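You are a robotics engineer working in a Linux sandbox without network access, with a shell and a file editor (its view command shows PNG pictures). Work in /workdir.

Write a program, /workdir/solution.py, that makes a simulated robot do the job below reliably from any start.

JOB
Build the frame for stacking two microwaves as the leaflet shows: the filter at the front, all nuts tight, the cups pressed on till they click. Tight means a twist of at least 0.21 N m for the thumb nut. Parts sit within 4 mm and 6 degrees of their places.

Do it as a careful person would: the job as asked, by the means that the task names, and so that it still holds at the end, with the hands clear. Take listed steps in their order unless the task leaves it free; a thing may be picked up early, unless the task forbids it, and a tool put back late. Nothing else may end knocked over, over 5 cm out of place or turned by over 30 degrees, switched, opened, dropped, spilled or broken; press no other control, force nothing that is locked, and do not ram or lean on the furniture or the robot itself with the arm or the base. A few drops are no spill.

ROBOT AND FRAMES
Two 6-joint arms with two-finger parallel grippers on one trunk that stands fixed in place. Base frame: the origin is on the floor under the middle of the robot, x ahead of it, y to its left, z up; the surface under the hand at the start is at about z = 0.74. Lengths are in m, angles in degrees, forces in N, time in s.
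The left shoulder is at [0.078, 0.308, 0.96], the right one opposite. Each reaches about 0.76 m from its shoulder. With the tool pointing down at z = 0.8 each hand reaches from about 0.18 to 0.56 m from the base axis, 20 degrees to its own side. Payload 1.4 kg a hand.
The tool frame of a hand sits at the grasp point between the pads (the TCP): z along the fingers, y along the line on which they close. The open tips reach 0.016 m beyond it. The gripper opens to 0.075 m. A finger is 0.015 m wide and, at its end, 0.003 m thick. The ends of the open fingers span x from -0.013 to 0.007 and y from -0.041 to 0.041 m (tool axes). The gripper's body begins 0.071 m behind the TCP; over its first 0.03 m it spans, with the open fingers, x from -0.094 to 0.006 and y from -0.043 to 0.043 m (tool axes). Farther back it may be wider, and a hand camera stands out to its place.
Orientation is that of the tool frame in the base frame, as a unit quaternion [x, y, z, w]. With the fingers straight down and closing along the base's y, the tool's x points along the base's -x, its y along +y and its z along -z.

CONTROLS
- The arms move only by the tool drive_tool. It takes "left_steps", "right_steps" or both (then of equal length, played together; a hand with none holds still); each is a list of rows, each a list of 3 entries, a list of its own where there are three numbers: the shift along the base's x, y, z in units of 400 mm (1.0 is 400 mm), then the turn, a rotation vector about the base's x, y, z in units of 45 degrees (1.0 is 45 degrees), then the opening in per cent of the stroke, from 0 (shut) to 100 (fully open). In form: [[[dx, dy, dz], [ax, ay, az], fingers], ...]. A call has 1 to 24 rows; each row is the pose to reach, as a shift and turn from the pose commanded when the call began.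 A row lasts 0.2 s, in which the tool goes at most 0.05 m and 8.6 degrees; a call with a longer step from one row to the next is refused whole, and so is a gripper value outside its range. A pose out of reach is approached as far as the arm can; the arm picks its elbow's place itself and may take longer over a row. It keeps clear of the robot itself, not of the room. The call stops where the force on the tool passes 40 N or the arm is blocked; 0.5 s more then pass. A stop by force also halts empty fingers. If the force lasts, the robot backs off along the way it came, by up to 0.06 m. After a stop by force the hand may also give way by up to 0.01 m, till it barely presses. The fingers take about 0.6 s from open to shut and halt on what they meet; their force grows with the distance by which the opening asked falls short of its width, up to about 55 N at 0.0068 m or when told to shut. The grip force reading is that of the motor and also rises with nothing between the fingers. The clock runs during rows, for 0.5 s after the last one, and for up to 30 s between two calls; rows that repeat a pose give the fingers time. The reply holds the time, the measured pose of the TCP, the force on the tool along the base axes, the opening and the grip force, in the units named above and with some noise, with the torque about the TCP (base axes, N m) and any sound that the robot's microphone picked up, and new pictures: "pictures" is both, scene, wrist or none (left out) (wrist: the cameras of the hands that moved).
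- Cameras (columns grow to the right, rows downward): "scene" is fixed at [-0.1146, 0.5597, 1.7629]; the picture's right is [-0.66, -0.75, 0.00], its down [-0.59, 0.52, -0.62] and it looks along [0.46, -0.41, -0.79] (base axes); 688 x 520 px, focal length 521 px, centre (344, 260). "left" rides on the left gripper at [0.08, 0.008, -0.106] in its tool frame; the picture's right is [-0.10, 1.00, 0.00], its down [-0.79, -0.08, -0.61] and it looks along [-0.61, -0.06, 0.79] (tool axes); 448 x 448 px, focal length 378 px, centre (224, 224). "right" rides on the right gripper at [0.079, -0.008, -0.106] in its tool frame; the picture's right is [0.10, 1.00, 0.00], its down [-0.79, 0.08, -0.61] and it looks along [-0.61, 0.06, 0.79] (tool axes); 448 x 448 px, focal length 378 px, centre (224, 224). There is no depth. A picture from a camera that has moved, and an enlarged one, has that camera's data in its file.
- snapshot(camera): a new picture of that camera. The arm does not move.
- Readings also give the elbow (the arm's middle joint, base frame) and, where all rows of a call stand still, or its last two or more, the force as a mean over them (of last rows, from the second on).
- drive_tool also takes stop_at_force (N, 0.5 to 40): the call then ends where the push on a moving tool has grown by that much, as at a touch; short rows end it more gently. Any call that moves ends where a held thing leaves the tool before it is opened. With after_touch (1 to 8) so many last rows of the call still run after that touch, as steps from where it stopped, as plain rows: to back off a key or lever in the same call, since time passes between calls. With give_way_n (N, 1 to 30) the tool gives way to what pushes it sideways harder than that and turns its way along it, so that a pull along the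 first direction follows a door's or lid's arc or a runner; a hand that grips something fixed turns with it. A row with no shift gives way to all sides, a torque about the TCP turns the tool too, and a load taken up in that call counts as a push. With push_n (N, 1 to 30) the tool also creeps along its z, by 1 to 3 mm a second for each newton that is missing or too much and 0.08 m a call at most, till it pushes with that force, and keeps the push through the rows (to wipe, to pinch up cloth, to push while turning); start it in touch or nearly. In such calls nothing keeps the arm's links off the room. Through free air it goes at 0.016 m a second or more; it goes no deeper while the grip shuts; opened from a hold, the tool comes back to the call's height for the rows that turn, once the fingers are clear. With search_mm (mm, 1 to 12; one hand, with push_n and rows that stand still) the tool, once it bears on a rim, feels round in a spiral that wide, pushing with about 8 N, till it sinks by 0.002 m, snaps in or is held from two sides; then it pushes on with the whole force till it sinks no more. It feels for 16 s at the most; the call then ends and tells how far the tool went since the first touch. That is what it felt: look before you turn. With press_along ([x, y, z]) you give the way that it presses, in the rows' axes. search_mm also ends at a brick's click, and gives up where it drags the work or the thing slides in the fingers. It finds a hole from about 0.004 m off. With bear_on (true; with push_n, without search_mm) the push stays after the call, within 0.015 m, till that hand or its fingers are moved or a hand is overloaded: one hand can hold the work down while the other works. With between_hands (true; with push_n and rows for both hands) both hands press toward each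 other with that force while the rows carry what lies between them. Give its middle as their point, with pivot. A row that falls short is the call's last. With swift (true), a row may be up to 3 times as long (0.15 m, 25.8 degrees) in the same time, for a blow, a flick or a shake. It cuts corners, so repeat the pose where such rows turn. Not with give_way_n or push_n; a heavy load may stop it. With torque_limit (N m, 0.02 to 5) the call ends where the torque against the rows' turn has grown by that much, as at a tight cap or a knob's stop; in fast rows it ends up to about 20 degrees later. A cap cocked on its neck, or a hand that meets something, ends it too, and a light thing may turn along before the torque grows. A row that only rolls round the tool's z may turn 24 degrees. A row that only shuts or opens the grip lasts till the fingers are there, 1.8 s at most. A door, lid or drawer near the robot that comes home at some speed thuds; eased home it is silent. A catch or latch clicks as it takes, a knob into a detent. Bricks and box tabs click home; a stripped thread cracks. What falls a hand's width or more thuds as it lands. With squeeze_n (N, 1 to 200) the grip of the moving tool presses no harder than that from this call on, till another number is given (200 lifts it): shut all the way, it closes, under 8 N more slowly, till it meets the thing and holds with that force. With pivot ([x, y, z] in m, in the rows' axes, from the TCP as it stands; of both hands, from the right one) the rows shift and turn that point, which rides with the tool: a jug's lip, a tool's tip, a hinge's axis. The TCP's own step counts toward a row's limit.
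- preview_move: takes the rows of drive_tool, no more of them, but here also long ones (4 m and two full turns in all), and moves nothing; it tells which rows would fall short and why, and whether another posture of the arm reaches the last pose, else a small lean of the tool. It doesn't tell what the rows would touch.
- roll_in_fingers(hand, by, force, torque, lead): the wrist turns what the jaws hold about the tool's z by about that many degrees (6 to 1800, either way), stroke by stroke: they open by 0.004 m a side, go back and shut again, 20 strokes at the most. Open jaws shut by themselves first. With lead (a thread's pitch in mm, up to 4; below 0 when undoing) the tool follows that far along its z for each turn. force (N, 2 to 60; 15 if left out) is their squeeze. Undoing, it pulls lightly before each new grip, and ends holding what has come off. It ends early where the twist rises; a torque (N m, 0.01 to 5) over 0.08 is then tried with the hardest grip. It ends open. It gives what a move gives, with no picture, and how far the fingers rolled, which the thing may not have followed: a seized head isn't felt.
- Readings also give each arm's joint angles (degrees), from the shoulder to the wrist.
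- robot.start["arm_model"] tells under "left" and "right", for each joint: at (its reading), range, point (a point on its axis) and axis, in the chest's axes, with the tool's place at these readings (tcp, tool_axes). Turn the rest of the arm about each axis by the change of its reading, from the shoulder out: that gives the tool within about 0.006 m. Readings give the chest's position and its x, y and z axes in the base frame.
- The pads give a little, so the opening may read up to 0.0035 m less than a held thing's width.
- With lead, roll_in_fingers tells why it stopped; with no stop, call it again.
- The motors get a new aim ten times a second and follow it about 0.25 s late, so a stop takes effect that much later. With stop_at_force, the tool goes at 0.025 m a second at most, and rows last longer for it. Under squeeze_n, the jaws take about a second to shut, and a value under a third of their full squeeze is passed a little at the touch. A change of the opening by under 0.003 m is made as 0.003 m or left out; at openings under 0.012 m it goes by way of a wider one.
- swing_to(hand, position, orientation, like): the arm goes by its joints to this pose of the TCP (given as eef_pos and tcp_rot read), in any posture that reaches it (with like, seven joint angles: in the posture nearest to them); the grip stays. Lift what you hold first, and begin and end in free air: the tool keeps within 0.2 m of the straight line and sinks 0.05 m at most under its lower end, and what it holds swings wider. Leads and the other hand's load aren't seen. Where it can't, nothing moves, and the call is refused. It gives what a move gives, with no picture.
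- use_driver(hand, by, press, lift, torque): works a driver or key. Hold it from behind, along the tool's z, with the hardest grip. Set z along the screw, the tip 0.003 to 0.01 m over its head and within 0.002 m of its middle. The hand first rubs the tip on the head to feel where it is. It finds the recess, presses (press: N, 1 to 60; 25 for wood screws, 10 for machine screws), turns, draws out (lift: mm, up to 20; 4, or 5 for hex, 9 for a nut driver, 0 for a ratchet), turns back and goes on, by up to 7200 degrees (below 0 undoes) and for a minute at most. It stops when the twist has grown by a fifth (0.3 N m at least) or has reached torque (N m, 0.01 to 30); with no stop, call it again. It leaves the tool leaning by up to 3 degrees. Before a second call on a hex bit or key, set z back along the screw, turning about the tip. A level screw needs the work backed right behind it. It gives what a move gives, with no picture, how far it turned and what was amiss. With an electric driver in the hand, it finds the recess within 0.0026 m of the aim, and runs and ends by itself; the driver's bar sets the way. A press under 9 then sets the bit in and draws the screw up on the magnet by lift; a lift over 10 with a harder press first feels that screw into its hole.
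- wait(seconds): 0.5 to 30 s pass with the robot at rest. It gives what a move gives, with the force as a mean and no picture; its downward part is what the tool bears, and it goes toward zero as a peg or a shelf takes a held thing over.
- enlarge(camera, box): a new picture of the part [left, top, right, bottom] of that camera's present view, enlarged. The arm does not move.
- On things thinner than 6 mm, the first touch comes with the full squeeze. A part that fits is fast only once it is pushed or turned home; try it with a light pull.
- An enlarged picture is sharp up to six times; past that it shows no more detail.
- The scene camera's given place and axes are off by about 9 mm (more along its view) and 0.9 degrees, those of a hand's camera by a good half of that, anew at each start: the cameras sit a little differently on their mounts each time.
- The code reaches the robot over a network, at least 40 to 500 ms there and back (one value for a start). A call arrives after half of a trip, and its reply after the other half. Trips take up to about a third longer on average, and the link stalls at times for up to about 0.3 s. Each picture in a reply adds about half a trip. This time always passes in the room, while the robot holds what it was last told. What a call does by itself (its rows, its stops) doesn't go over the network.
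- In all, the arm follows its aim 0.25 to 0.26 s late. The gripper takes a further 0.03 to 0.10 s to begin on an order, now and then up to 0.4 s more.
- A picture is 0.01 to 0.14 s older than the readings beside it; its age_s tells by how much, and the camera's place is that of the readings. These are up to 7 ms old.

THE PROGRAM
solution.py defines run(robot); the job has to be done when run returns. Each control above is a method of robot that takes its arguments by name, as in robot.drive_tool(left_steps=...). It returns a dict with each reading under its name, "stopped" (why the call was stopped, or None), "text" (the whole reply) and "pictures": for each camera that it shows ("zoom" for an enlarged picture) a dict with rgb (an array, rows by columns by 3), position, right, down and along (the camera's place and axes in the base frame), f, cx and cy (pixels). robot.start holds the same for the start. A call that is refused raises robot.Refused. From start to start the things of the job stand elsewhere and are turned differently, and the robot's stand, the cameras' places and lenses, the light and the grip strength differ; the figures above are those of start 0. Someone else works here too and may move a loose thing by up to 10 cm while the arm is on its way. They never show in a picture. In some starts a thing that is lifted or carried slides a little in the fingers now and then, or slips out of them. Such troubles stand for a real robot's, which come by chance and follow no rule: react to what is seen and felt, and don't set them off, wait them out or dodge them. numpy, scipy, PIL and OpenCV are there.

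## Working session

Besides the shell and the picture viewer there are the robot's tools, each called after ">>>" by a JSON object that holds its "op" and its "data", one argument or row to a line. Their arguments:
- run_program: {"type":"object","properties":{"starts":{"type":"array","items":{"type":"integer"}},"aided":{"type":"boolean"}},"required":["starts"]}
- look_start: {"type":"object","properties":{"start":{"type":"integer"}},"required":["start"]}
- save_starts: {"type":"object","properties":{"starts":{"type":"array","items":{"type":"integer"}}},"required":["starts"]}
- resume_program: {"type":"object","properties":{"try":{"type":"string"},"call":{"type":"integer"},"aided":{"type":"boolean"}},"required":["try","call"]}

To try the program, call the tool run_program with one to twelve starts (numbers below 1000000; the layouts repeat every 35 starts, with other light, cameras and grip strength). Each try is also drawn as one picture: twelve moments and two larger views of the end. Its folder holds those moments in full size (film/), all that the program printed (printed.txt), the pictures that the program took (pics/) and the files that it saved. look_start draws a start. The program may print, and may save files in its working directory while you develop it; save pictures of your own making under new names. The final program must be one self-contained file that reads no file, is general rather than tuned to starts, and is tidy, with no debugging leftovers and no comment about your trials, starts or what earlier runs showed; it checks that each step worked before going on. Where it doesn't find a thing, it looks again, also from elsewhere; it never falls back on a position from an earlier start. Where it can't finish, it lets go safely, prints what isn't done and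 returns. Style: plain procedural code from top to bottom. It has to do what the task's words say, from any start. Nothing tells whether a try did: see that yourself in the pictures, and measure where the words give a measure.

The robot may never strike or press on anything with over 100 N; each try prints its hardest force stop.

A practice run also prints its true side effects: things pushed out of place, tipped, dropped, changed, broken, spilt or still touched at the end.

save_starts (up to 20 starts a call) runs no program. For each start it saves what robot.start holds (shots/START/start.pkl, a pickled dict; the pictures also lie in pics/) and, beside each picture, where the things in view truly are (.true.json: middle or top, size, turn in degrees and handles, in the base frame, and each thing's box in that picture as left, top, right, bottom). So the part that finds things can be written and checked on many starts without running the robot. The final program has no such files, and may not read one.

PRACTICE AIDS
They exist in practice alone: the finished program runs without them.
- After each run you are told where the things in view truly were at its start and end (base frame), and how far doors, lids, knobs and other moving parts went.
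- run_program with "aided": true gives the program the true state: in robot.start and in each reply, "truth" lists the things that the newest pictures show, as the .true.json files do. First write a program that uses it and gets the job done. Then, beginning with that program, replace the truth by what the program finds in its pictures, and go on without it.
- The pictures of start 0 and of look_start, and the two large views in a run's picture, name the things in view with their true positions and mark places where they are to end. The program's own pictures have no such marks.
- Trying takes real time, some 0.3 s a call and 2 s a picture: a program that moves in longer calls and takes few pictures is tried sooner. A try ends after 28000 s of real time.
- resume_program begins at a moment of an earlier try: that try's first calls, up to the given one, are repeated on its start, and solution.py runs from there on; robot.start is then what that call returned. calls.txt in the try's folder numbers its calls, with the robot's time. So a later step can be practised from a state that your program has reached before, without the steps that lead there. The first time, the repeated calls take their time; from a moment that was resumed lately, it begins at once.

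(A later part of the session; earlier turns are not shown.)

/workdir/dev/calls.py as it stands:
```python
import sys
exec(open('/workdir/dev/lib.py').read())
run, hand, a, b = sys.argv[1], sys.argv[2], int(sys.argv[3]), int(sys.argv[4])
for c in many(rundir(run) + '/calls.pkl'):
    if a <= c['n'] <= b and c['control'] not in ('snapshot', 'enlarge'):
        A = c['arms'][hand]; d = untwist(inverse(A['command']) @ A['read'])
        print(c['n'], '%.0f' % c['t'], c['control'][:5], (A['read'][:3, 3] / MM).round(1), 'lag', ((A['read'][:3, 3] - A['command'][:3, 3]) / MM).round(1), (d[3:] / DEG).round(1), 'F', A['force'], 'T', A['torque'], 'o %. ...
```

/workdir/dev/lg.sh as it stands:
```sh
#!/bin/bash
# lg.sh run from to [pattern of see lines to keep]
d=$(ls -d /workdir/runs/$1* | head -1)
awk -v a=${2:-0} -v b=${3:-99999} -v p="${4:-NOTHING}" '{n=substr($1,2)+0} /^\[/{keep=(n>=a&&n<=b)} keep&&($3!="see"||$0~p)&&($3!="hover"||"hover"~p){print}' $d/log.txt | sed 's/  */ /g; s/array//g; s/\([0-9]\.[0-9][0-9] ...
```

```bash
cd /workdir && bash dev/lg.sh 048_start43 330 480 | cut -c1-90; python3 dev/calls.py 048_start43 left 192 257 | cut -c1-200
```

```text
[330 555s] steer [-1.4 -0.9] [51.6 39. ]
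[331 556s] steer [-1.3 -1.1] [51.7 37.8]
[332 557s] steer [-0.5 -1.2] [51.5 37.3]
[335 560s] at [[1.1, 1.1, 52.2], [2.0, 0.9, 38.4]] [-2. -0.7 -1. ]
[335 560s] steer [ 2.4 -1.1] [52.2 38.4]
[336 562s] steer [ 2.4 -1. ] [51.9 38.6]
[337 563s] steer [ 2. -0.9] [51.6 38.4]
[338 564s] steer [ 2.3 -1.1] [51.7 38.5]
[339 564s] steer [ 1.8 -0.6] [52.2 38.2]
[340 566s] steer [ 1. -0.2] [52.1 38.2]
[343 568s] at [[7.2, 1.3, 51.6], [1.3, 1.1, 38.4]] [ 1.2 0.7 -0.2]
[343 568s] steer [-3.7 -0.4] [51.6 38.4]
[344 570s] steer [-3.4 -0.7] [51.4 38.4]
[345 571s] steer [-3.3 -0.6] [51.4 38.4]
[346 572s] steer [-2.9 -0.7] [51.3 38.3]
[347 573s] steer [-2.9 -1.1] [51.4 39. ]
[348 574s] steer [-2. -0.2] [51.5 39.2]
[351 577s] at [[2.2, 2.0, 52.2], [2.0, 1.8, 40.0]] [-3.9 -0.1 0.2]
[351 577s] steer [ 1.3 -1.1] [52.2 40. ]
[352 578s] steer [ 1.4 -1.1] [52. 40.4]
[353 579s] steer [ 1.4 -1.1] [52. 40.4]
[354 580s] steer [ 0.7 -0.6] [52. 40.3]
[355 581s] steer [-0.5 -0.6] [52.4 40.6]
[356 582s] steer [-0.6 -0.7] [52.2 40.5]
[359 585s] at [[6.3, 2.0, 51.6], [1.2, 1.8, 40.0]] [-1.1 0.2 1.3]
[360 586s] SETBACK a long vent does not go in
[369 599s] at [[2.1, -6.4, 83.7], [0.7, -6.9, 63.0]] [-0.9 0.5 -1.6]
[371 603s] steer [-1.6 -0. ] [73. 53.1]
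[373 606s] at [[4.9, -1.8, 68.4], [1.1, -2.4, 46.3]] [ 0.2 -0.9 -0.9]
[375 608s] at [[4.2, -1.7, 62.9], [0.6, -2.3, 41.1]] [-2.6 0.3 -0.5]
[378 614s] FOLLOW right 0.50 0.95 n 160 sur 2.5 (-4.68 2.42 -1.01 | -0.01 0.42 0.27)
[378 614s] short 1.6
[379 616s] short 1.0
[380 617s] short 0.6
[381 618s] short 0.9
[383 621s] steer [ 0.8 -1.5] [57.8 34.3]
[384 622s] steer [ 0. -0.9] [57.5 34.6]
[386 625s] at [[4.0, 0.6, 52.2], [1.1, 0.4, 39.2]] [ 0.5 -0.7 -0.3]
[386 625s] steer [-0.5 -0.3] [52.2 39.2]
[387 626s] steer [-0.2 -0.5] [52.5 39.6]
[388 627s] steer [ 0.1 -0.2] [52.3 38.9]
[389 628s] steer [ 0.1 -0.2] [52.3 38.9]
[390 629s] steer [ 0.9 -0.5] [52.2 38.8]
[392 631s] at [[3.0, -0.4, 52.8], [1.4, -0.6, 38.3]] [-0.7 -0.8 0.6]
[392 631s] steer [ 0.5 -0.5] [52.8 38.3]
[393 632s] steer [ 0.3 -0.6] [52.5 38.6]
[394 633s] steer [ 0.2 -0.7] [52.4 38.5]
[395 634s] steer [ 0. -0.2] [52.3 38.2]
[396 636s] steer [-1.5 -0. ] [52.5 38.3]
[397 636s] steer [-1. -0.1] [52.5 38.3]
[400 640s] FOLLOW right 0.70 0.97 n 160 sur 1.2 (-2.03 -0.20 -1.10 | -0.14 0.29 -0.08)
[400 640s] at [[7.6, -0.1, 52.6], [0.9, -0.4, 38.8]] [ 2.4 0.5 -0.1]
[400 640s] steer [-4.1 -0. ] [52.6 38.8]
[401 641s] steer [-4.2 -0.1] [52.4 38.7]
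[402 642s] steer [-4. -0.1] [52.8 38.5]
[403 643s] steer [-3.8 -0.5] [52.8 38.6]
[404 644s] steer [-3.6 -0.5] [52.3 38.6]
[405 645s] steer [-1.1 -1. ] [53.1 38.9]
[408 648s] at [[2.2, -1.1, 52.7], [1.7, -1.3, 39.4]] [-4.9 0.6 -0.6]
[408 648s] steer [ 1.3 -0.8] [52.7 39.4]
[409 649s] steer [ 1.2 -1. ] [53.1 38.6]
[410 650s] steer [ 1. -0.6] [53. 38.4]
[411 651s] steer [-0. -0.2] [52.5 38.3]
[412 652s] steer [ 0.4 -0.4] [52.9 38.2]
[413 653s] steer [-0.7 -0.1] [52.7 38.7]
[416 656s] at [[6.9, -0.6, 52.2], [1.0, -0.8, 39.3]] [ 4. -0.7 0.4]
[417 658s] SETBACK a long vent does not go in
[426 670s] at [[3.5, -4.7, 82.7], [2.5, -5.2, 62.7]] [ 0.3 -0.6 -0.6]
[428 674s] steer [-0.4 0. ] [75.5 55.3]
[430 677s] at [[4.4, -1.5, 66.5], [0.8, -2.0, 47.1]] [ 0. 0.3 -0.1]
[432 680s] at [[3.3, -1.2, 59.8], [-0.0, -1.6, 42.1]] [-1.7 0. -0.6]
[435 686s] short 1.3
[436 687s] short 0.5
[437 689s] short 0.3
[438 690s] short 0.1
[440 692s] steer [ 0.8 -0.2] [55.1 38.8]
[441 693s] steer [ 0.8 -0.2] [55. 38.8]
[442 694s] steer [ 0.8 -0.2] [55. 38.8]
[443 695s] steer [-1.4 -0. ] [55.1 38.7]
[444 696s] steer [-1.4 -0. ] [55.1 38.7]
[445 697s] steer [-0.7 -0.6] [55. 38.6]
[448 701s] at [[2.0, -0.0, 52.9], [2.1, -0.3, 36.7]] [-1. -0.8 0.1]
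[448 701s] steer [ 1.5 -1.1] [52.9 36.7]
[449 702s] steer [-0.5 -0.2] [53. 36.7]
[450 703s] steer [-0.5 -0.2] [53. 36.7]
[451 704s] steer [ 1. -0.7] [53. 36.7]
[452 705s] steer [-2. 0.1] [53.2 36.6]
[454 707s] FOLLOW right 0.72 0.94 n 160 sur 1.8 (-0.82 0.73 -0.77 | -0.06 0.29 -0.42)
[454 707s] at [[6.7, 0.4, 52.4], [0.9, 0.1, 37.3]] [ 0.9 -0.1 0.5]
[454 707s] steer [-3.2 0.1] [52.4 37.3]
[455 709s] steer [-2.6 -0.2] [52.8 36.9]
[456 710s] steer [-2.6 -0.2] [52.9 37. ]
[457 710s] steer [-2.3 -0.2] [52.5 37.4]
[458 712s] steer [-2.4 -0.3] [52.4 37.3]
[459 712s] steer [-0.7 -0.9] [52.7 37. ]
[462 716s] FOLLOW right 0.67 0.96 n 164 sur 1.2 (-1.42 0.16 -1.39 | -0.13 0.21 -0.09)
[462 716s] at [[-0.1, 1.0, 52.7], [-0.7, 0.8, 41.0]] [-1.2 -0.6 -0.6]
[462 716s] steer [3.6 1.7] [52.7 41. ]
[463 717s] steer [3.1 1.2] [52.1 40.5]
[464 718s] steer [1.2 0.6] [48.9 38.2]
[465 719s] steer [1.5 0.7] [48.1 38.9]
[466 720s] steer [1.1 0.8] [48. 38.7]
[467 721s] steer [-0.7 1.4] [47.7 38.1]
[470 724s] at [[3.6, 1.7, 42.6], [-1.1, 1.6, 40.4]] [ 0.4 -0.5 0. ]
[472 727s] at [[3.3, 1.4, 41.3], [-1.1, 1.4, 39.9]] [1.9 0.2 1.7]
[476 732s] SEATED? long vent 1 True [[3.5, 1.3, 2.1], [-3.3, 1.2, 2.8]] 0.96
[479 740s] SEATED?? long vent 1 True [[2.3, 1.4, 1.7], [0.1, 1.4, 2.0]] 0.54
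[480 742s] CHECKPOINT 6 short vent real 981
192 374 drive [595.4  47.1 863.6] lag [ -7.2   2.4 -15.7] [-2.1 -2.1 -0.5] F [ 3.  -0.3 -1.3] T [0.03, 0.0, 0.02] o 2.5 54.5
193 377 drive [598.   51.  862.5] lag [ -4.6   6.3 -16.8] [-1.6 -2.  -0.8] F [ 8.  -1.7 -2.1] T [0.02, 0.09, 0.01] o 2.5 54.4
194 379 drive [597.6  51.1 856.9] lag [ -5.9   4.1 -21.8] [-1.8 -1.7 -0.7] F [-1.6  0.2 -1. ] T [0.02, 0.03, 0.02] o 2.5 54.0
195 380 drive [597.6  51.1 856.9] lag [ -5.9   4.1 -12.1] [-1.8 -1.7 -0.7] F [-1.   0.2 -2.2] T [0.08, 0.06, 0.01] o 2.5 53.6
196 381 drive [597.5  50.9 856.8] lag [ -6.    3.9 -12.2] [-1.8 -1.8 -0.7] F [-3.3  0.3 -1.6] T [-0.03, 0.01, 0.05] o 2.5 54.0
197 382 drive [599.   50.8 857.4] lag [ -5.1   3.8 -11.8] [-1.6 -1.7 -0.9] F [ 0.  -1.  -1.5] T [0.02, 0.04, 0.09] o 2.5 54.3
198 384 drive [598.3  51.2 855.5] lag [ -6.4   4.3 -13.9] [-2.  -1.7 -1.3] F [ 0.8 -0.3 -0.7] T [0.28, 0.07, 0.09] o 2.5 54.0
199 384 drive [598.3  51.2 855.5] lag [ -6.4   4.3 -12.4] [-2.  -1.7 -1.3] F [ 2.3 -0.5 -0.6] T [0.23, 0.09, 0.14] o 2.5 54.2
200 386 drive [598.5  50.8 855.1] lag [ -6.2   3.9 -12.8] [-1.9 -1.7 -1.2] F [ 2.  -0.5  0.6] T [0.3, 0.09, 0.14] o 2.5 54.3
201 387 drive [598.5  50.8 855.1] lag [-6.2  3.9 -8.8] [-1.9 -1.7 -1.2] F [ 2.1 -0.7 -0.7] T [0.35, 0.08, 0.13] o 2.5 54.3
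202 389 drive [598.7  51.  853.9] lag [ -6.    4.1 -10. ] [-1.7 -1.7 -1.2] F [ 6.1 -1.3 -0.2] T [0.38, 0.08, 0.15] o 2.5 54.6
203 390 drive [598.6  50.8 853.6] lag [-6.1  3.9 -8.8] [-1.8 -1.6 -1.2] F [ 2.6 -0.8  0.1] T [0.33, 0.06, 0.12] o 2.5 54.4
204 392 drive [598.8  50.5 853.1] lag [-5.9  3.6 -9.3] [-1.7 -1.7 -1.2] F [ 0.6 -1.  -0.5] T [0.38, 0.1, 0.16] o 2.5 53.5
205 392 drive [598.8  50.5 853.1] lag [-5.9  3.6 -5.3] [-1.7 -1.7 -1.2] F [ 0.5 -0.5  0.4] T [0.39, 0.08, 0.18] o 2.5 54.0
206 394 drive [599.   50.6 852.6] lag [-5.7  3.7 -5.8] [-1.7 -1.7 -1.2] F [-6.2  0.5  0.6] T [0.27, 0.1, 0.21] o 2.5 54.5
207 395 drive [599.   50.6 852.7] lag [-5.7  3.7 -4.2] [-1.7 -1.7 -1.2] F [-1.4  0.1  0.5] T [0.34, 0.09, 0.18] o 2.5 54.5
208 397 drive [598.8  50.5 848.2] lag [-5.9  3.6 -8.7] [-1.3 -1.6 -1.1] F [ 0.6 -0.3 -1.7] T [0.03, 0.02, 0.07] o 2.5 54.1
209 398 drive [598.8  50.5 848.1] lag [-5.9  3.6 -4.8] [-1.4 -1.7 -1.1] F [-0.2  0.2 -0.5] T [0.06, 0.06, 0.07] o 2.5 54.3
210 400 drive [599.   50.1 845.2] lag [-5.7  3.2 -7.7] [-1.4 -1.4 -1.1] F [-0.5  0.2  0. ] T [0.02, 0.06, 0.09] o 2.5 53.6
211 404 drive [599.   50.  845.1] lag [-5.7  3.1 -2.9] [-1.4 -1.4 -1.1] F [-0.9 -0.4  0.4] T [0.14, 0.1, 0.11] o 2.5 54.5
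212 404 drive [599.  50. 845.] lag [-5.7  3.1 -3. ] [-1.4 -1.4 -1.1] F [-1.   0.4  1.2] T [0.15, 0.11, 0.13] o 2.5 53.3
213 406 drive [599.2  50.8 844.8] lag [-5.5  3.9 -3.2] [-1.3 -1.4 -1.1] F [ 2.2 -0.9  1.2] T [0.29, 0.12, 0.17] o 2.5 54.3
214 407 drive [599.3  51.1 844.8] lag [-5.3  1.3 -3.2] [-1.2 -1.3 -1. ] F [ 3.3 -1.3  1.5] T [0.29, 0.12, 0.15] o 2.5 53.5
215 408 drive [599.4  51.6 844.9] lag [-5.1 -0.3 -3.1] [-1.2 -1.2 -1. ] F [ 2.9 -2.6  0.8] T [0.35, 0.14, 0.2] o 2.5 53.8
216 410 drive [599.4  51.7 844.8] lag [-5.  -2.  -3.2] [-1.2 -1.2 -1. ] F [ 2.4 -2.6  0.8] T [0.33, 0.14, 0.18] o 2.5 53.9
217 411 drive [599.   51.7 844.7] lag [-5.4 -3.5 -3.3] [-1.2 -1.2 -0.9] F [-1.3 -1.4  0.5] T [0.31, 0.08, 0.28] o 2.5 54.1
218 412 drive [598.9  51.7 844.8] lag [-4.2 -3.4 -3. ] [-0.9 -1.2 -1. ] F [ 3.7 -1.8  1.6] T [0.38, 0.12, 0.26] o 2.5 54.6
219 413 drive [595.1  51.8 844.5] lag [-6.7 -3.2 -3. ] [-1.2 -0.7 -0.4] F [-3.2 -0.3  1.1] T [0.31, -0.02, 0.24] o 2.5 53.7
220 414 drive [595.4  51.9 844.5] lag [-5.1 -3.  -2.8] [-0.8 -0.9 -0.5] F [-0.6 -0.8  0.6] T [0.32, 0.05, 0.16] o 2.5 54.0
221 415 drive [596.4  51.9 844.6] lag [-5.1 -3.2 -2.8] [-0.8 -0.8 -0.5] F [-0.6 -1.   1.4] T [0.27, 0.07, 0.16] o 2.5 53.8
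222 416 drive [596.4  51.9 844.7] lag [-6.1 -3.3 -2.9] [-1.  -0.7 -0.2] F [-2.8 -0.5 -0.5] T [0.25, 0.04, 0.16] o 2.5 53.8
223 418 drive [596.7  51.1 844.6] lag [-6.5 -4.2 -3.1] [-1.3 -0.8 -0. ] F [-4.6  1.4 -0.3] T [-0.19, 0.03, -0.01] o 2.5 54.6
224 419 drive [596.7  51.1 844.6] lag [-6.5 -2.4  2.4] [-1.   0.6 -0.3] F [-4.8  0.6  0.1] T [-0.11, 0.03, -0.03] o 2.5 54.0
225 420 drive [597.1  51.4 844.7] lag [-6.1 -2.1  2.5] [-1.2  0.7 -0.4] F [-5.9  1.5 -0.2] T [-0.17, 0.05, -0.02] o 2.5 54.5
226 421 drive [599.3  51.4 844.5] lag [-5.  -2.2  2.1] [-0.8  0.5 -0.6] F [-3.6  0.8 -0.7] T [0.0, 0.04, 0.08] o 2.5 53.9
227 422 drive [599.3  51.5 844.5] lag [-6.  -2.3  2. ] [-1.3  0.6 -0.4] F [-4.5  1.1 -0.2] T [-0.15, 0.06, 0.05] o 2.5 53.9
228 423 drive [599.3  51.4 844.6] lag [-5.1 -2.3  2.2] [-1.1  0.6 -0.5] F [-2.1  0.   0.2] T [0.01, 0.08, 0.1] o 2.5 53.8
229 424 drive [599.2  51.  844.4] lag [-4.5 -2.6  2.2] [-0.9  0.5 -0.6] F [ 1.2 -0.6  2. ] T [0.07, 0.07, 0.07] o 2.5 53.6
230 425 drive [599.3  51.3 844.5] lag [-3.6 -2.3  2.4] [-0.8  0.6 -0.8] F [-4.6  0.7 -0.3] T [-0.05, 0.05, 0.11] o 2.5 53.4
231 426 drive [599.3  51.5 844.2] lag [-3.  -2.   2.2] [-0.7  0.5 -0.9] F [-9.   1.5  0.3] T [-0.03, 0.05, 0.14] o 2.5 54.6
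232 427 drive [599.3  51.4 844.5] lag [-3.  -1.9  3.3] [-0.6  0.6 -0.9] F [-3.7  0.9  0.8] T [0.0, 0.03, 0.17] o 2.5 54.2
233 428 drive [599.2  51.1 844.6] lag [-3.1 -2.2  3.4] [-0.6  0.6 -0.9] F [ 1.5 -0.5  1.2] T [-0.01, 0.13, 0.13] o 2.5 53.8
234 429 drive [599.2  51.2 844.5] lag [-1.9 -2.   3.5] [-0.3  0.6 -1. ] F [ 1.9 -1.1  1.7] T [0.09, 0.1, 0.16] o 2.5 53.8
235 430 drive [598.7  51.2 844.2] lag [-1.2 -1.9  3.3] [-0.3  0.5 -1.2] F [-3.8  0.9  0.1] T [-0.21, 0.01, 0.18] o 2.5 54.2
236 431 drive [598.5  50.8 844.2] lag [-0.  -2.2  3.6] [ 0.1  0.4 -1.3] F [-1.8  0.5 -0.1] T [-0.12, 0.03, 0.15] o 2.5 54.0
237 432 drive [597.7  50.9 844.5] lag [ 0.4 -2.   4.1] [ 0.2  0.4 -1.2] F [-2.5  0.6  0.9] T [-0.04, 0.01, 0.22] o 2.5 53.8
238 433 drive [597.6  50.9 844.5] lag [ 1.4 -1.9  4.2] [ 0.4  0.4 -1.3] F [-1.4 -0.7  0.6] T [-0.05, 0.02, 0.24] o 2.5 54.1
239 434 drive [597.6  50.2 844.5] lag [ 2.5 -2.5  4.4] [ 0.6  0.3 -1.4] F [-1.4 -0.2  1.1] T [0.0, 0.02, 0.22] o 2.5 54.1
240 435 drive [597.6  50.2 844.5] lag [ 2.5 -2.3  5.1] [ 0.6  0.5 -1.5] F [-1.8 -0.1  0.8] T [0.01, -0.01, 0.27] o 2.5 54.0
241 436 drive [597.7  50.3 844.6] lag [ 2.6 -2.2  5.2] [ 0.6  0.5 -1.5] F [-0.9 -0.3  1.2] T [-0.07, 0.01, 0.19] o 2.5 53.8
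242 437 drive [597.8  50.5 844.6] lag [ 1.9 -2.1  5.2] [ 0.5  0.6 -1. ] F [ 0.3 -0.4  2.1] T [-0.01, 0.05, 0.15] o 2.5 53.9
243 438 drive [597.7  50.3 844.7] lag [ 1.  -2.5  5.2] [ 0.6  0.6 -0.7] F [ 3.7 -1.   2.5] T [0.06, 0.05, 0.14] o 2.5 54.2
244 439 drive [597.8  50.6 844.5] lag [ 0.3 -2.3  5. ] [ 0.3  0.7 -0.3] F [-1.  -0.1  0.3] T [0.01, 0.02, 0.11] o 2.5 53.6
245 440 drive [597.8  50.5 844.6] lag [-0.7 -2.5  4.9] [ 0.1  0.9 -0.1] F [-4.1  1.2  0. ] T [-0.05, -0.01, -0.02] o 2.5 54.0
246 441 drive [597.8  50.4 844.5] lag [-1.6 -2.7  4.7] [0.  0.9 0.3] F [-2.6 -0.4  0.9] T [-0.13, 0.04, -0.05] o 2.5 54.3
247 442 drive [597.6  50.1 844.5] lag [-3.  -3.1  4.6] [-0.3  0.8  0.4] F [-3.8  0.7 -0.2] T [-0.18, 0.01, -0.03] o 2.5 53.7
248 443 drive [597.6  50.  844.5] lag [-3.  -3.   5.3] [-0.2  1.   0.4] F [-4.2  0.4  0.1] T [-0.19, 0.03, -0.08] o 2.5 53.8
249 444 drive [597.8  50.4 844.6] lag [-2.8 -2.6  5.4] [-0.2  1.   0.4] F [-0.4 -0.1  1.4] T [-0.12, 0.05, -0.01] o 2.5 54.2
250 445 drive [597.5  49.8 844.9] lag [-1.9 -3.1  5.9] [-0.1  1.   0.2] F [ 2.6 -0.8 -0.8] T [-0.16, 0.06, -0.01] o 2.5 54.1
251 446 drive [597.7  50.3 844.7] lag [-0.6 -2.5  5.9] [ 0.2  0.9 -0.1] F [1.4 0.6 0.5] T [-0.14, 0.03, 0.0] o 2.5 54.4
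252 447 drive [597.6  50.4 844.6] lag [ 0.4 -2.3  5.9] [ 0.4  0.9 -0.3] F [-0.4 -0.4  0.1] T [-0.14, 0.01, 0.03] o 2.5 53.4
253 448 drive [597.4  50.6 844.5] lag [ 1.4 -2.   6. ] [ 0.3  0.7 -0.4] F [-4.4  1.3  0.3] T [-0.2, 0.01, 0.09] o 2.5 54.2
254 449 drive [597.3  50.3 844.6] lag [ 2.4 -2.2  6.2] [ 0.6  0.7 -0.6] F [ 0.3 -0.2  0.4] T [-0.14, 0.04, 0.12] o 2.5 53.8
255 450 drive [597.3  50.3 844.6] lag [ 3.6 -2.2  6.4] [ 0.9  0.7 -0.8] F [ 0.5 -0.5  1.2] T [-0.06, 0.04, 0.1] o 2.5 54.4
256 451 drive [597.3  50.3 844.6] lag [ 3.6 -1.9  7.1] [ 0.9  0.8 -0.9] F [-0.1  0.5  1.8] T [-0.04, 0.06, 0.12] o 2.5 54.2
257 453 drive [601.   53.7 877.8] lag [ 7.3  1.5 40.3] [ 1.9 -0.1  0.5] F [-0.3 -0.4 -3.2] T [-0.05, 0.07, 0.02] o 2.5 53.9
```

```bash
cd /workdir && ls && wc -l src/* && ls runs | tail -12
```

```text
dev
m.png
m2.png
pics
runs
shots
solution.py
src
start0
   165 src/10_geometry.py
   189 src/20_shapes.py
   218 src/30_filter.py
   269 src/40_vision.py
   185 src/45_discover.py
   340 src/50_motion.py
   131 src/60_survey.py
   129 src/70_grasps.py
   279 src/80_handling.py
   396 src/85_fitting.py
    95 src/87_nuts.py
    17 src/88_cups.py
   146 src/90_job.py
  2559 total
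047_start40
047_start41
047_start42
047_start44
048_start35
048_start37
048_start38
048_start39
048_start40
048_start41
048_start43
048_start44
```

```bash
cd /workdir && cat src/10_geometry.py src/20_shapes.py src/30_filter.py
```

```text
"""Builds the stacking frame for two microwaves with two soft arms.

One Kalman filter holds the errors of both arms and cameras and the pose of
every part. Edge models of the parts, fitted to the pictures, feed it.
Lengths are in metres, joint angles in degrees, poses are 4 x 4 matrices.
"""
import contextlib
import math

import cv2
import numpy as np
from scipy.ndimage import gaussian_filter1d
from scipy.spatial import ConvexHull
from scipy.spatial.transform import Rotation

MM = 0.001
DEG = math.pi / 180
TABLE = 0.74
SIDE = {'left': 1, 'right': -1}
OTHER = {'left': 'right', 'right': 'left'}
RANDOM = np.random.default_rng(1)


# ---------------------------------------------------------------- poses

def shift(x=0.0, y=0.0, z=0.0):
    pose = np.eye(4)
    pose[:3, 3] = x, y, z
    return pose


def turn(axis, degrees):
    i, j = (axis + 1) % 3, (axis + 2) % 3
    pose = np.eye(4)
    pose[i, i] = pose[j, j] = math.cos(degrees * DEG)
    pose[j, i] = math.sin(degrees * DEG)
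    pose[i, j] = -pose[j, i]
    return pose


def twist(six):
    """The pose that a shift and a rotation vector stand for."""
    pose = shift(*six[:3])
    pose[:3, :3] = cv2.Rodrigues(np.array(six[3:], float))[0]
    return pose


def untwist(pose):
    return np.r_[pose[:3, 3], Rotation.from_matrix(pose[:3, :3]).as_rotvec()]


def inverse(pose):
    back = np.eye(4)
    back[:3, :3] = pose[:3, :3].T
    back[:3, 3] = -pose[:3, :3].T @ pose[:3, 3]
    return back


def about(point, step, rotation):
    """The motion that turns by a rotation vector about a point, and shifts that point by a step."""
    return shift(*point) @ twist(np.r_[step, rotation]) @ shift(*-np.array(point))


def adjoint(pose):
    """Carries a small twist from a pose's own axes into its parent's."""
    out = np.zeros((6, 6))
    out[:3, :3] = out[3:, 3:] = pose[:3, :3]
    out[:3, 3:] = np.cross(pose[:3, 3], pose[:3, :3].T).T
    return out


def moved(pose, points):
    return np.asarray(points, float) @ pose[:3, :3].T + pose[:3, 3]


def between(a, b, share):
    step = untwist(inverse(a) @ b)
    return a @ twist(step * share)


def angle_between(a, b):
    cosine = (np.sum(a[:3, :3] * b[:3, :3]) - 1) / 2
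    return math.acos(min(1.0, max(-1.0, cosine))) / DEG


def spread(x, y, z, about_x, about_y, about_z):
    """A covariance from deviations in millimetres and degrees."""
    return np.diag(np.array([x * MM, y * MM, z * MM,
                             about_x * DEG, about_y * DEG, about_z * DEG]) ** 2)


DOWN = turn(1, 180)


def pointing(yaw=0.0, tilt=0.0, side=0.0):
    """The tool turned by yaw, its fingers tilted forward and sideways from straight down."""
    return turn(2, yaw) @ turn(0, side) @ turn(1, -tilt) @ DOWN


# ---------------------------------------------------------------- arm kinematics

LOW = np.array([-148.0, -88, 19, -88, 2, -118])
HIGH = np.array([173.0, 118, 175, 88, 178, 118])
USABLE_LOW = LOW + (0, 0, 16, 0, 0, 0)  # the elbow does not really straighten as far as it reads
JOINT_AXIS = (2, 1, 1, 1, 0, 2)
FLANGE = shift(-0.044, 0, -0.1663) @ DOWN


def arm_frames(hand, q):
    """The frame behind each of the six joints, then the tool's."""
    s = SIDE[hand]
    frames = [shift(0.06, 0.3 * s, 0.96) @ turn(2, -s * q[0])]
    frames.append(frames[-1] @ shift(0.02) @ turn(1, q[1]))
    frames.append(frames[-1] @ shift(z=0.264) @ turn(1, q[2] - 90))
    frames.append(frames[-1] @ shift(0.245, 0, 0.06) @ turn(1, q[3] - 90))
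    frames.append(frames[-1] @ shift(z=-0.074) @ turn(0, s * (q[4] - 90)))
    frames.append(frames[-1] @ turn(2, s * q[5]))
    frames.append(frames[-1] @ FLANGE)
    return np.array(frames)


def joint_twists(hand, frames):
    """One column for each joint: the twist about the origin for a radian of it."""
    s = SIDE[hand]
    axes = frames[range(6), :3, JOINT_AXIS] * np.array([-s, 1, 1, 1, s, s])[:, None]
    return np.c_[np.cross(frames[:6, :3, 3], axes), axes].T


def arm_joints(hand, tool):
    """The joint angles for a tool pose, or None out of reach."""
    s = SIDE[hand]
    wrist = tool[:3, 3] - 0.044 * tool[:3, 0] - 0.1663 * tool[:3, 2] - [0.06, 0.3 * s, 0.96]
    swing = math.atan2(wrist[1], wrist[0]) / DEG
    local = turn(2, -swing) @ tool
    pitch = math.atan2(local[0, 2], -local[2, 2])
    side = math.asin(min(1.0, max(-1.0, local[1, 2]))) / DEG
    out = math.hypot(wrist[0], wrist[1]) - 0.02 - 0.074 * math.sin(pitch)
    up = wrist[2] + 0.074 * math.cos(pitch)
    upper, fore = 0.264, math.hypot(0.245, 0.06)
    cosine = (out ** 2 + up ** 2 - upper ** 2 - fore ** 2) / (2 * upper * fore)
    if abs(cosine) > 1:
        return None
    bend = math.acos(cosine)
    shoulder = math.atan2(out, up) - math.atan2(fore * math.sin(bend), upper + fore * cosine)
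    elbow = bend + math.atan2(0.06, 0.245)
    rest = turn(0, -side) @ turn(1, pitch / DEG) @ local @ DOWN
    return np.array([-s * swing, shoulder / DEG, elbow / DEG, 180 - (pitch + shoulder + elbow) / DEG,
                     90 + s * side, s * math.atan2(rest[1, 0], rest[0, 0]) / DEG])


def weight_torques(hand, q, load=None):
    """What the arm's weight, and a load (mass, place in the tool frame), do to each joint."""
    frames = arm_frames(hand, q)
    at = frames[:, :3, 3]
    masses = [(1, 1.3, (at[1] + at[2]) / 2), (2, 0.9, (at[2] + at[3]) / 2),
              (3, 0.45, (at[3] + at[4]) / 2), (4, 0.35, at[4]),
              (5, 0.8, moved(frames[6], (-0.044, 0, -0.1)))]
    if load:
        masses.append((5, load[0], moved(frames[6], load[1])))
    wrenches = np.zeros((6, 6))
    for last, mass, place in masses:
        wrenches[:last + 1] += 9.81 * mass * np.array([0, 0, -1, -place[1], place[0], 0])
    return np.sum(wrenches * joint_twists(hand, frames).T, axis=1)


# ---------------------------------------------------------------- shapes, in millimetres

def block(x, y, z):
    return np.array([(a, b, c) for a in x for b in y for c in z], float)


def ring(x, y, z, radius, count=48):
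    angles = np.linspace(0, 2 * math.pi, count + 1)
    return np.c_[x + radius * np.cos(angles), y + radius * np.sin(angles), np.full(count + 1, z)]


def drum(x, y, z, radius):
    return np.vstack([ring(x, y, end, radius, 12)[:-1] for end in z])


def outline(corners):
    return [np.array([a, b], float) for a, b in zip(corners, list(corners[1:]) + [corners[0]])]


def rectangle(x, y, z):
    return outline([(x[0], y[0], z), (x[1], y[0], z), (x[1], y[1], z), (x[0], y[1], z)])


def uprights(corners, z):
    return [np.array([(x, y, z[0]), (x, y, z[1])], float) for x, y in corners]


def block_edges(x, y, z):
    return rectangle(x, y, z[0]) + rectangle(x, y, z[1]) + uprights([(a, b) for a in x for b in y], z)


def hull_planes(points):
    """Rows (normal, offset) that are negative inside the points' hull, in metres."""
    return np.unique(np.round(ConvexHull(np.asarray(points) * MM).equations, 6), axis=0)


def filling(corners, step):
    """Balls (x, y, z, radius) that roughly fill the box round some corners, in metres."""
    low, high = corners.min(axis=0), corners.max(axis=0)
    radius = min((high - low).min() / 2, step / 2)
    axes = [np.linspace(a + radius, b - radius, int(math.ceil((b - a - 2 * radius) / step)) + 1)
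            for a, b in zip(low, high)]
    return np.array([(*centre, radius) for centre in block(*axes)]) * MM


def shape(solids, edges=(), rounds=(), mass=0.0):
    """Convex solids for hiding and touching, sampled edges, and upright cylinders for their outlines."""
    points, tangents, groups = [np.zeros((0, 3))], [np.zeros((0, 3))], []
    for group, line in enumerate(edges):
        for a, b in zip(line[:-1], line[1:]):
            length = np.linalg.norm(b - a)
            count = int(math.ceil(length / (0.7 if length < 60 else 1.5)))
            points.append(a + (b - a) * (np.arange(count)[:, None] + 0.5) / count)
            tangents.append(np.tile((b - a) / length, (count, 1)))
            groups += [group] * count
    corners = np.vstack(solids)
    return dict(points=np.vstack(points) * MM, tangents=np.vstack(tangents), groups=np.array(groups, int),
                rounds=np.array(rounds, float) * MM, solids=[hull_planes(solid) for solid in solids],
                corners=corners * MM, size=np.ptp(corners, axis=0).max() * MM, mass=mass,
                balls=np.vstack([filling(solid, 12) for solid in solids]))


STUDS = [(x, y) for x in (-130, 130) for y in (-230, 230)]


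def plate_shape():
    solids = [block((-160, 160), (-260, 260), (0, 3))]
    edges = rectangle((-159.7, 159.7), (-259.7, 259.7), 2.7) + rectangle((-110, -70), (-70, 70), 3.4)
    for x, y in STUDS:
        boss = (x - 9.5, x + 9.5), (y - 9.5, y + 9.5), (3, 11)
        solids += [block(*boss), drum(x, y, (3, 83), 4)]
        edges += [ring(x, y, 82.8, 3.45, 16)]
    return shape(solids, edges, [(x, y, 14, 81, 3.9) for x, y in STUDS])


def pillar_shape():
    edges = []
    for quarter in range(4):
        face = []
        for z in (-25, 25):
            face += [np.array(pair, float) for pair in (
                [(20, -20, z), (20, -3.3, z)], [(20, 3.3, z), (20, 20, z)], [(10.55, -10.55, z), (10.55, 10.55, z)])]
        face += uprights([(20, 20)], (-25, 25)) + uprights([(20, -2.25), (20, 2.25)], (-21, 21))
        edges += [moved(turn(2, 90 * quarter), line) for line in face]
    return shape([block((-20, 20), (-20, 20), (-25, 25))], edges, mass=0.05)


def panel_shape(length, mass, slots=()):
    sides = (-length / 2, length / 2), (-1.5, 1.5), (-24, 24)
    edges = block_edges(*sides)
    for x in slots:
        for y in sides[1]:
            edges += outline([(x - 4, y, -14.75), (x + 4, y, -14.75), (x + 4, y, 14.75), (x - 4, y, 14.75)])
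    return shape([block(*sides)], edges, mass=mass)


def rail_shape():
    sides = (-205, 232.5), (-22.5, 22.5), (-5, 5)
    edges = block_edges(*sides) + rectangle((213.25, 220.25), (-10.75, 10.75), 5)
    edges += [ring(x, 0, 5, 4.95, 24) for x in (-130, 130)] + [ring(x, 0, 12, 4.0, 24) for x in (-180, 180)]
    return shape([block(*sides)] + [drum(x, 0, (5, 12), 4.5) for x in (-180, 180)], edges, mass=0.45)


def nut_shape():
    edges = [ring(0, 0, 7.25, 14), ring(0, 0, 7.25, 4.35), ring(0, 0, -2.75, 14.2), ring(0, 0, -7.25, 8),
             ring(0, 0, -7.25, 4.35)]
    return shape([drum(0, 0, (-2.75, 7.25), 14.3), drum(0, 0, (-7.25, -2.75), 8)], edges,
                 [(0, 0, -2.5, 7, 14.4)], mass=0.02)


def cup_shape():
    edges = [ring(0, 0, -9, 20), ring(0, 0, 9, 20), ring(0, 0, 9, 17.45)]
    return shape([drum(0, 0, (-9, 9), 20)], edges, [(0, 0, -9, 9, 20)], mass=0.02)


def stop_shape():
    body, tongue = ((-7, 7), (-18, 18), (-15.5, 24.5)), ((-2.75, 2.75), (-9.5, 9.5), (-24.5, -15.5))
    rounded = (-6.6, 6.6), (-17.6, 17.6), (-15.1, 24.1)
    return shape([block(*rounded), block(*tongue)], block_edges(*rounded) + block_edges(*tongue), mass=0.02)


PANELS = ('short vent', 'long vent', 'filter')
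SHAPE = {
    'plate': plate_shape(), 'pillar': pillar_shape(), 'rail': rail_shape(), 'filter': panel_shape(430, 0.07),
    'short vent': panel_shape(230, 0.15, range(-80, 81, 20)), 'long vent': panel_shape(430, 0.28, range(-180, 181, 20)),
    'nut': nut_shape(), 'cup': cup_shape(), 'stop': stop_shape(),
}

# A finger's cross-sections in the tool frame: z, x from, x to, thickness.
FINGER = np.array([(16, -7, 5, 3), (0, -20, 5, 6), (-22, -40, 4, 11), (-38, -60, 3, 19), (-57, -97, 2, 27)], float)
FINGER_SOLIDS = {s: [hull_planes(np.vstack([block((a, b), (0, s * thick), (z,)) for z, a, b, thick in FINGER[i:i + 2]]))
                     for i in range(len(FINGER) - 1)] for s in (1, -1)}
TOOL_BLOCKS = [block((-97, 2), (-46, 46), (-85, -57)), block((-75, -13), (-31, 31), (-200, -85)),
               block((-142, -75), (-31, 31), (-215, -140)), block((70, 101), (-20, 20), (-135, -106)),
               block((-15, 75), (-16, 16), (-160, -128))]
LINK_BLOCKS = {1: block((-40, 40), (-45, 45), (-35, 300)), 2: block((-35, 280), (-42, 42), (-30, 98)),
               3: block((-35, 35), (-35, 35), (-100, 30))}
ROBOT_BLOCKS = [block((-400, 162), (-425, 425), (794, 858)), block((-60, 60), (-80, 80), (858, 1400))] + [
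    block((10, 115), (y - 50, y + 50), (858, 1000)) for y in (-300, 300)]


def finger_balls():
    balls = []
    for z in (14.5, 10, 5, 0, -6, -13, -21, -30, -40, -50):
        a, b, thick = (np.interp(-z, -FINGER[:, 0], FINGER[:, i]) for i in (1, 2, 3))
        for x in np.linspace(a + thick / 2, b - thick / 2, int((b - a) / max(thick, 5)) + 1):
            balls.append((x, thick / 2, z, thick / 2))
    return np.array(balls) * MM


FINGER_BALLS = finger_balls()
TOOL_BALLS = np.vstack([filling(corners, 26) for corners in TOOL_BLOCKS]) + (0, 0, 0, 0.004)
LINK_BALLS = {link: filling(corners, 80) for link, corners in LINK_BLOCKS.items()}
TOOL_SOLIDS = [hull_planes(corners) for corners in TOOL_BLOCKS]
LINK_SOLIDS = {link: hull_planes(corners) for link, corners in LINK_BLOCKS.items()}
ROBOT_SOLIDS = [hull_planes(corners) for corners in ROBOT_BLOCKS]
TABLE_SOLID = hull_planes(block((100, 1200), (-1000, 1000), (600, 740)))
LEAFLET_SOLID = hull_planes(np.vstack([block((290, 500), (-330, 330), (0,)), block((400, 500), (-330, 330), (320,))]))


def placed(planes, pose, grow=0.0):
    planes = planes @ inverse(pose)
    planes[:, 3] -= grow
    return planes


def arm_solids(hand, grow=0.0):
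    frames = true_frames(hand, true_joints(hand))
    solids = [placed(planes, frames[link], grow) for link, planes in LINK_SOLIDS.items()]
    solids += [placed(planes, frames[6], grow) for planes in TOOL_SOLIDS]
    for s, pieces in FINGER_SOLIDS.items():
        solids += [placed(planes, frames[6] @ shift(y=s * ARM[hand]['opening'] / 2), grow) for planes in pieces]
    return solids


def body_solids(name, grow=0.0):
    pose = where(name)
    return [placed(planes, pose, grow) for planes in SHAPE[BODY[name]['kind']]['solids']]


def things():
    return [name for name, body in BODY.items() if body['kind']]


def bundle(solids):
    """All planes in one array, with the row at which each solid begins."""
    return np.vstack(solids), np.cumsum([0] + [len(planes) for planes in solids[:-1]])


# ---------------------------------------------------------------- the filter

SIZE = 248
BODY = {}    # name: kind, parent, pose in the parent's frame, columns in the filter
ARM = {}     # hand: readings, command, error terms, what it holds
FILTER = {}  # covariance, free columns
ARM_TERMS = np.r_[[0.0] * 6, 0.045, 0.1, 0.3, 0.9, 0.16, -0.1, 0.56, [0.0] * 6]
ARM_TERMS_SPREAD = np.r_[[2.5] * 6, 0.03, 0.06, 0.25, 0.4, 0.08, 0.08, 0.15, [0.04] * 6]
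POSTURE = ('q', 'rounding', 'swung')
WANDER = np.array([0.03, 0.03, 0.04, 0.05, 0.05, 0.07])


def put_body(name, kind, parent, pose, cov):
    """Enters a body, or enters it anew, knowing nothing of it but this."""
    columns = BODY[name]['columns'] if name in BODY else FILTER['free'].pop()
    BODY[name] = dict(kind=kind, parent=parent, pose=pose, columns=columns)
    FILTER['cov'][columns] = FILTER['cov'][:, columns] = 0
    FILTER['cov'][columns, columns] = cov


def forget(name):
    FILTER['free'].append(BODY.pop(name)['columns'])


def wander_columns(hand):
    return slice(ARM[hand]['columns'].stop - 6, ARM[hand]['columns'].stop)


def loosen(name, cov):
    """Adds to the doubt about a body's pose, or about a hand's joint angles."""
    columns = wander_columns(name) if name in SIDE else BODY[name]['columns']
    FILTER['cov'][columns, columns] += cov


def weight_of(hand):
    held = ARM[hand]['held']
    return held and (SHAPE[BODY[held]['kind']]['mass'], BODY[held]['pose'][:3, 3])


def error_terms(hand, q):
    """How zero offsets, flex, backlash, the shortfall of a stretched arm and wander add to the joint readings."""
    torques, each = weight_torques(hand, q, weight_of(hand)), np.eye(6)
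    backlash = np.c_[each[3] * math.tanh(torques[3] / 0.3), each[0] * ARM[hand]['swung']]
    shortfall = np.array([0, -0.488, 1, -0.512, 0, 0]) / math.tan(np.clip(q[2] - 13.8, 17, 90) * DEG) ** 2
    return np.c_[each, np.diag(torques)[:, 1:5], backlash, shortfall, each]


def joint_errors(hand, q):
    return error_terms(hand, q) @ ARM[hand]['terms']


def true_joints(hand):
    return ARM[hand]['q'] + joint_errors(hand, ARM[hand]['q'])


def true_frames(hand, q):
    return BODY[hand + ' base']['pose'] @ arm_frames(hand, q)


def locate(name):
    """A body's or hand's pose in the room, and its twist's derivative by the filter's state."""
    if name is None:
        return np.eye(4), np.zeros((6, SIZE))
    if name in SIDE:
        arm = ARM[name]
        terms = error_terms(name, arm['q'])
        frames = true_frames(name, arm['q'] + terms @ arm['terms'])
        slope = locate(name + ' base')[1]
        slope[:, arm['columns']] = joint_twists(name, frames) @ terms * DEG
        return frames[6] @ arm['rounding'], slope
    pose, slope = locate(BODY[name]['parent'])
    pose = pose @ BODY[name]['pose']
    slope[:, BODY[name]['columns']] = adjoint(pose)
    return pose, slope


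def where(name):
    if name is None or name in SIDE:
        return locate(name)[0]
    return where(BODY[name]['parent']) @ BODY[name]['pose']


def relative(name, frame):
    """A body's pose in another's frame, with the derivative of its twist in its own axes."""
    pose, slope = locate(name)
    base, base_slope = locate(frame)
    return inverse(base) @ pose, adjoint(inverse(pose)) @ (slope - base_slope)


def doubt(name, frame):
    slope = relative(name, frame)[1]
    return slope @ FILTER['cov'] @ slope.T


def correct(change):
    for body in BODY.values():
        body['pose'] = body['pose'] @ twist(change[body['columns']])
    for arm in ARM.values():
        arm['terms'] = arm['terms'] + change[arm['columns']]


def fuse(name, frame, measured, information, pull=0.0):
    """Takes in a measured pose of one body in another's frame."""
    pose, slope = relative(name, frame)
    cross = FILTER['cov'] @ slope.T
    gain = cross @ np.linalg.inv(np.eye(6) + 1.002 * information @ slope @ cross)
    cov = FILTER['cov'] - gain @ information @ cross.T
    FILTER['cov'] = (cov + cov.T) / 2
    correct(gain @ (pull + information @ untwist(inverse(pose) @ measured)))


def adjust(prior, sightings):
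    """Solves for the state from a prior (covariance, poses, arm terms) and all plate sightings at once."""
    cov, poses, terms = prior
    now = {hand: {key: arm[key] for key in POSTURE} for hand, arm in ARM.items()}
    for _ in range(3):
        normal, gradient, back = np.zeros((SIZE, SIZE)), np.zeros(SIZE), np.zeros(SIZE)
        for name, pose in poses.items():
            back[BODY[name]['columns']] = untwist(inverse(BODY[name]['pose']) @ pose)
        for hand, arm in ARM.items():
            back[arm['columns']] = terms[hand] - arm['terms']
        for hand, posture, fit in sightings:
            ARM[hand].update(posture)
            pose, slope = relative('plate', hand + ' camera')
            wander = slope[:, ARM[hand]['columns']][:, -6:] * WANDER
            slope[:, ARM[hand]['columns']][:, -6:] = 0
            blur = np.linalg.inv(np.eye(6) + fit['information'] @ wander @ wander.T)
            normal += slope.T @ blur @ fit['information'] @ slope
            gradient += slope.T @ blur @ (fit['pull'] + fit['information'] @ untwist(inverse(pose) @ fit['pose']))
        blend = np.linalg.inv(np.eye(SIZE) + cov @ normal)
        correct(blend @ (cov @ gradient + back))
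    FILTER['cov'] = (blend @ cov + cov @ blend.T) / 2
    for hand, posture in now.items():
        ARM[hand].update(posture)


def assume(name, frame, pose, cov):
    """Takes in that a body has about this pose in another's frame."""
    fuse(name, frame, pose, np.linalg.inv(cov))


def attach(name, parent):
    """Lets a body ride with another from now on."""
    pose, slope = relative(name, parent)
    step = np.eye(SIZE)
    step[BODY[name]['columns']] = slope
    FILTER['cov'] = step @ FILTER['cov'] @ step.T
    BODY[name].update(parent=parent, pose=pose)


def tool_reading(reply, hand):
    pose = shift(*reply[hand + '_eef_pos'])
    pose[:3, :3] = Rotation.from_quat(reply[hand + '_tcp_rot']).as_matrix()
    return pose


def joint_reading(reply, hand):
    return np.array(reply[hand + '_joint angles'], float)[[0, 1, 3, 4, 5, 6]]


def take_readings(reply):
    """Notes where the arms are; their wander is forgotten as the joints move on."""
    for hand, arm in ARM.items():
        q, read = joint_reading(reply, hand), tool_reading(reply, hand)
        travel = q - arm['q']
        keep = np.exp(-np.linalg.norm(travel) / 40 - 0.05 * (np.abs(travel).max() > 0.15))
        wander = wander_columns(hand)
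        FILTER['cov'][wander] *= keep
        FILTER['cov'][:, wander] *= keep
        FILTER['cov'][wander, wander] += np.diag(WANDER ** 2 * (1 - keep ** 2))
        arm['terms'][-6:] *= keep
        arm.update(q=q, read=read, rounding=inverse(arm_frames(hand, q)[6]) @ read,
                   swung=float(np.clip(arm['swung'] + travel[0] / 0.14, -1, 1)),
                   opening=reply[hand + '_opening'], squeeze=reply[hand + '_gripper_force'],
                   force=np.array(reply[hand + '_contact_force'], float), twist=reply[hand + '_wrist_torque'][2])


def camera_pose(picture):
    pose = shift(*picture['position'])
    axes = np.array([picture['right'], picture['down'], picture['along']], float).T
    pose[:3, :3] = Rotation.from_matrix(axes).as_matrix()
    return pose


def anchor(hand, tool):
    """Takes in that, at one tool pose, the point between the fingers is where it is read."""
    posture = {key: ARM[hand][key] for key in POSTURE}
    ARM[hand].update(q=arm_joints(hand, tool), rounding=np.eye(4), swung=0.0)
    assume(hand, None, tool, spread(2, 2, 4, 1e3, 1e3, 1e3))
    ARM[hand].update(posture)


def reset_filter(start):
    """Enters what is known before any picture has been studied: the usual errors of the arms and the cameras' mounts."""
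    BODY.clear()
    count = len(ARM_TERMS)
    FILTER.update(cov=np.zeros((SIZE, SIZE)), free=[slice(i - 6, i) for i in range(SIZE, 2 * count, -6)])
    for hand, columns in zip(SIDE, (slice(0, count), slice(count, 2 * count))):
        FILTER['cov'][columns, columns] = np.diag(ARM_TERMS_SPREAD ** 2)
        ARM[hand].update(columns=columns, terms=ARM_TERMS.copy())
        foot = shift(0.06, 0.3 * SIDE[hand], 0.96)
        to_foot = adjoint(foot)
        put_body(hand + ' base', None, None, foot @ turn(1, -0.9) @ inverse(foot),
                 to_foot @ spread(20, 20, 20, 0.5, 0.4, 0.3) @ to_foot.T)
        anchor(hand, shift(0.35, 0.3 * SIDE[hand], 0.85) @ DOWN)
        mount = inverse(tool_reading(start, hand)) @ camera_pose(start['pictures'][hand])
        put_body(hand + ' camera', None, hand, mount, spread(3, 3, 7, 0.6, 0.6, 0.6))
    put_body('plate', 'plate', None, shift(0.43, 0, TABLE), spread(80, 80, 0.01, 0.001, 0.001, 10))


def start_filter(start):
    for hand in SIDE:
        ARM[hand] = dict(q=joint_reading(start, hand), rounding=np.eye(4), swung=0.0, command=tool_reading(start, hand),
                         synced=False, grip=100.0, held=None, margin=0.004, berth=0.02)
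    reset_filter(start)
    take_readings(start)
```

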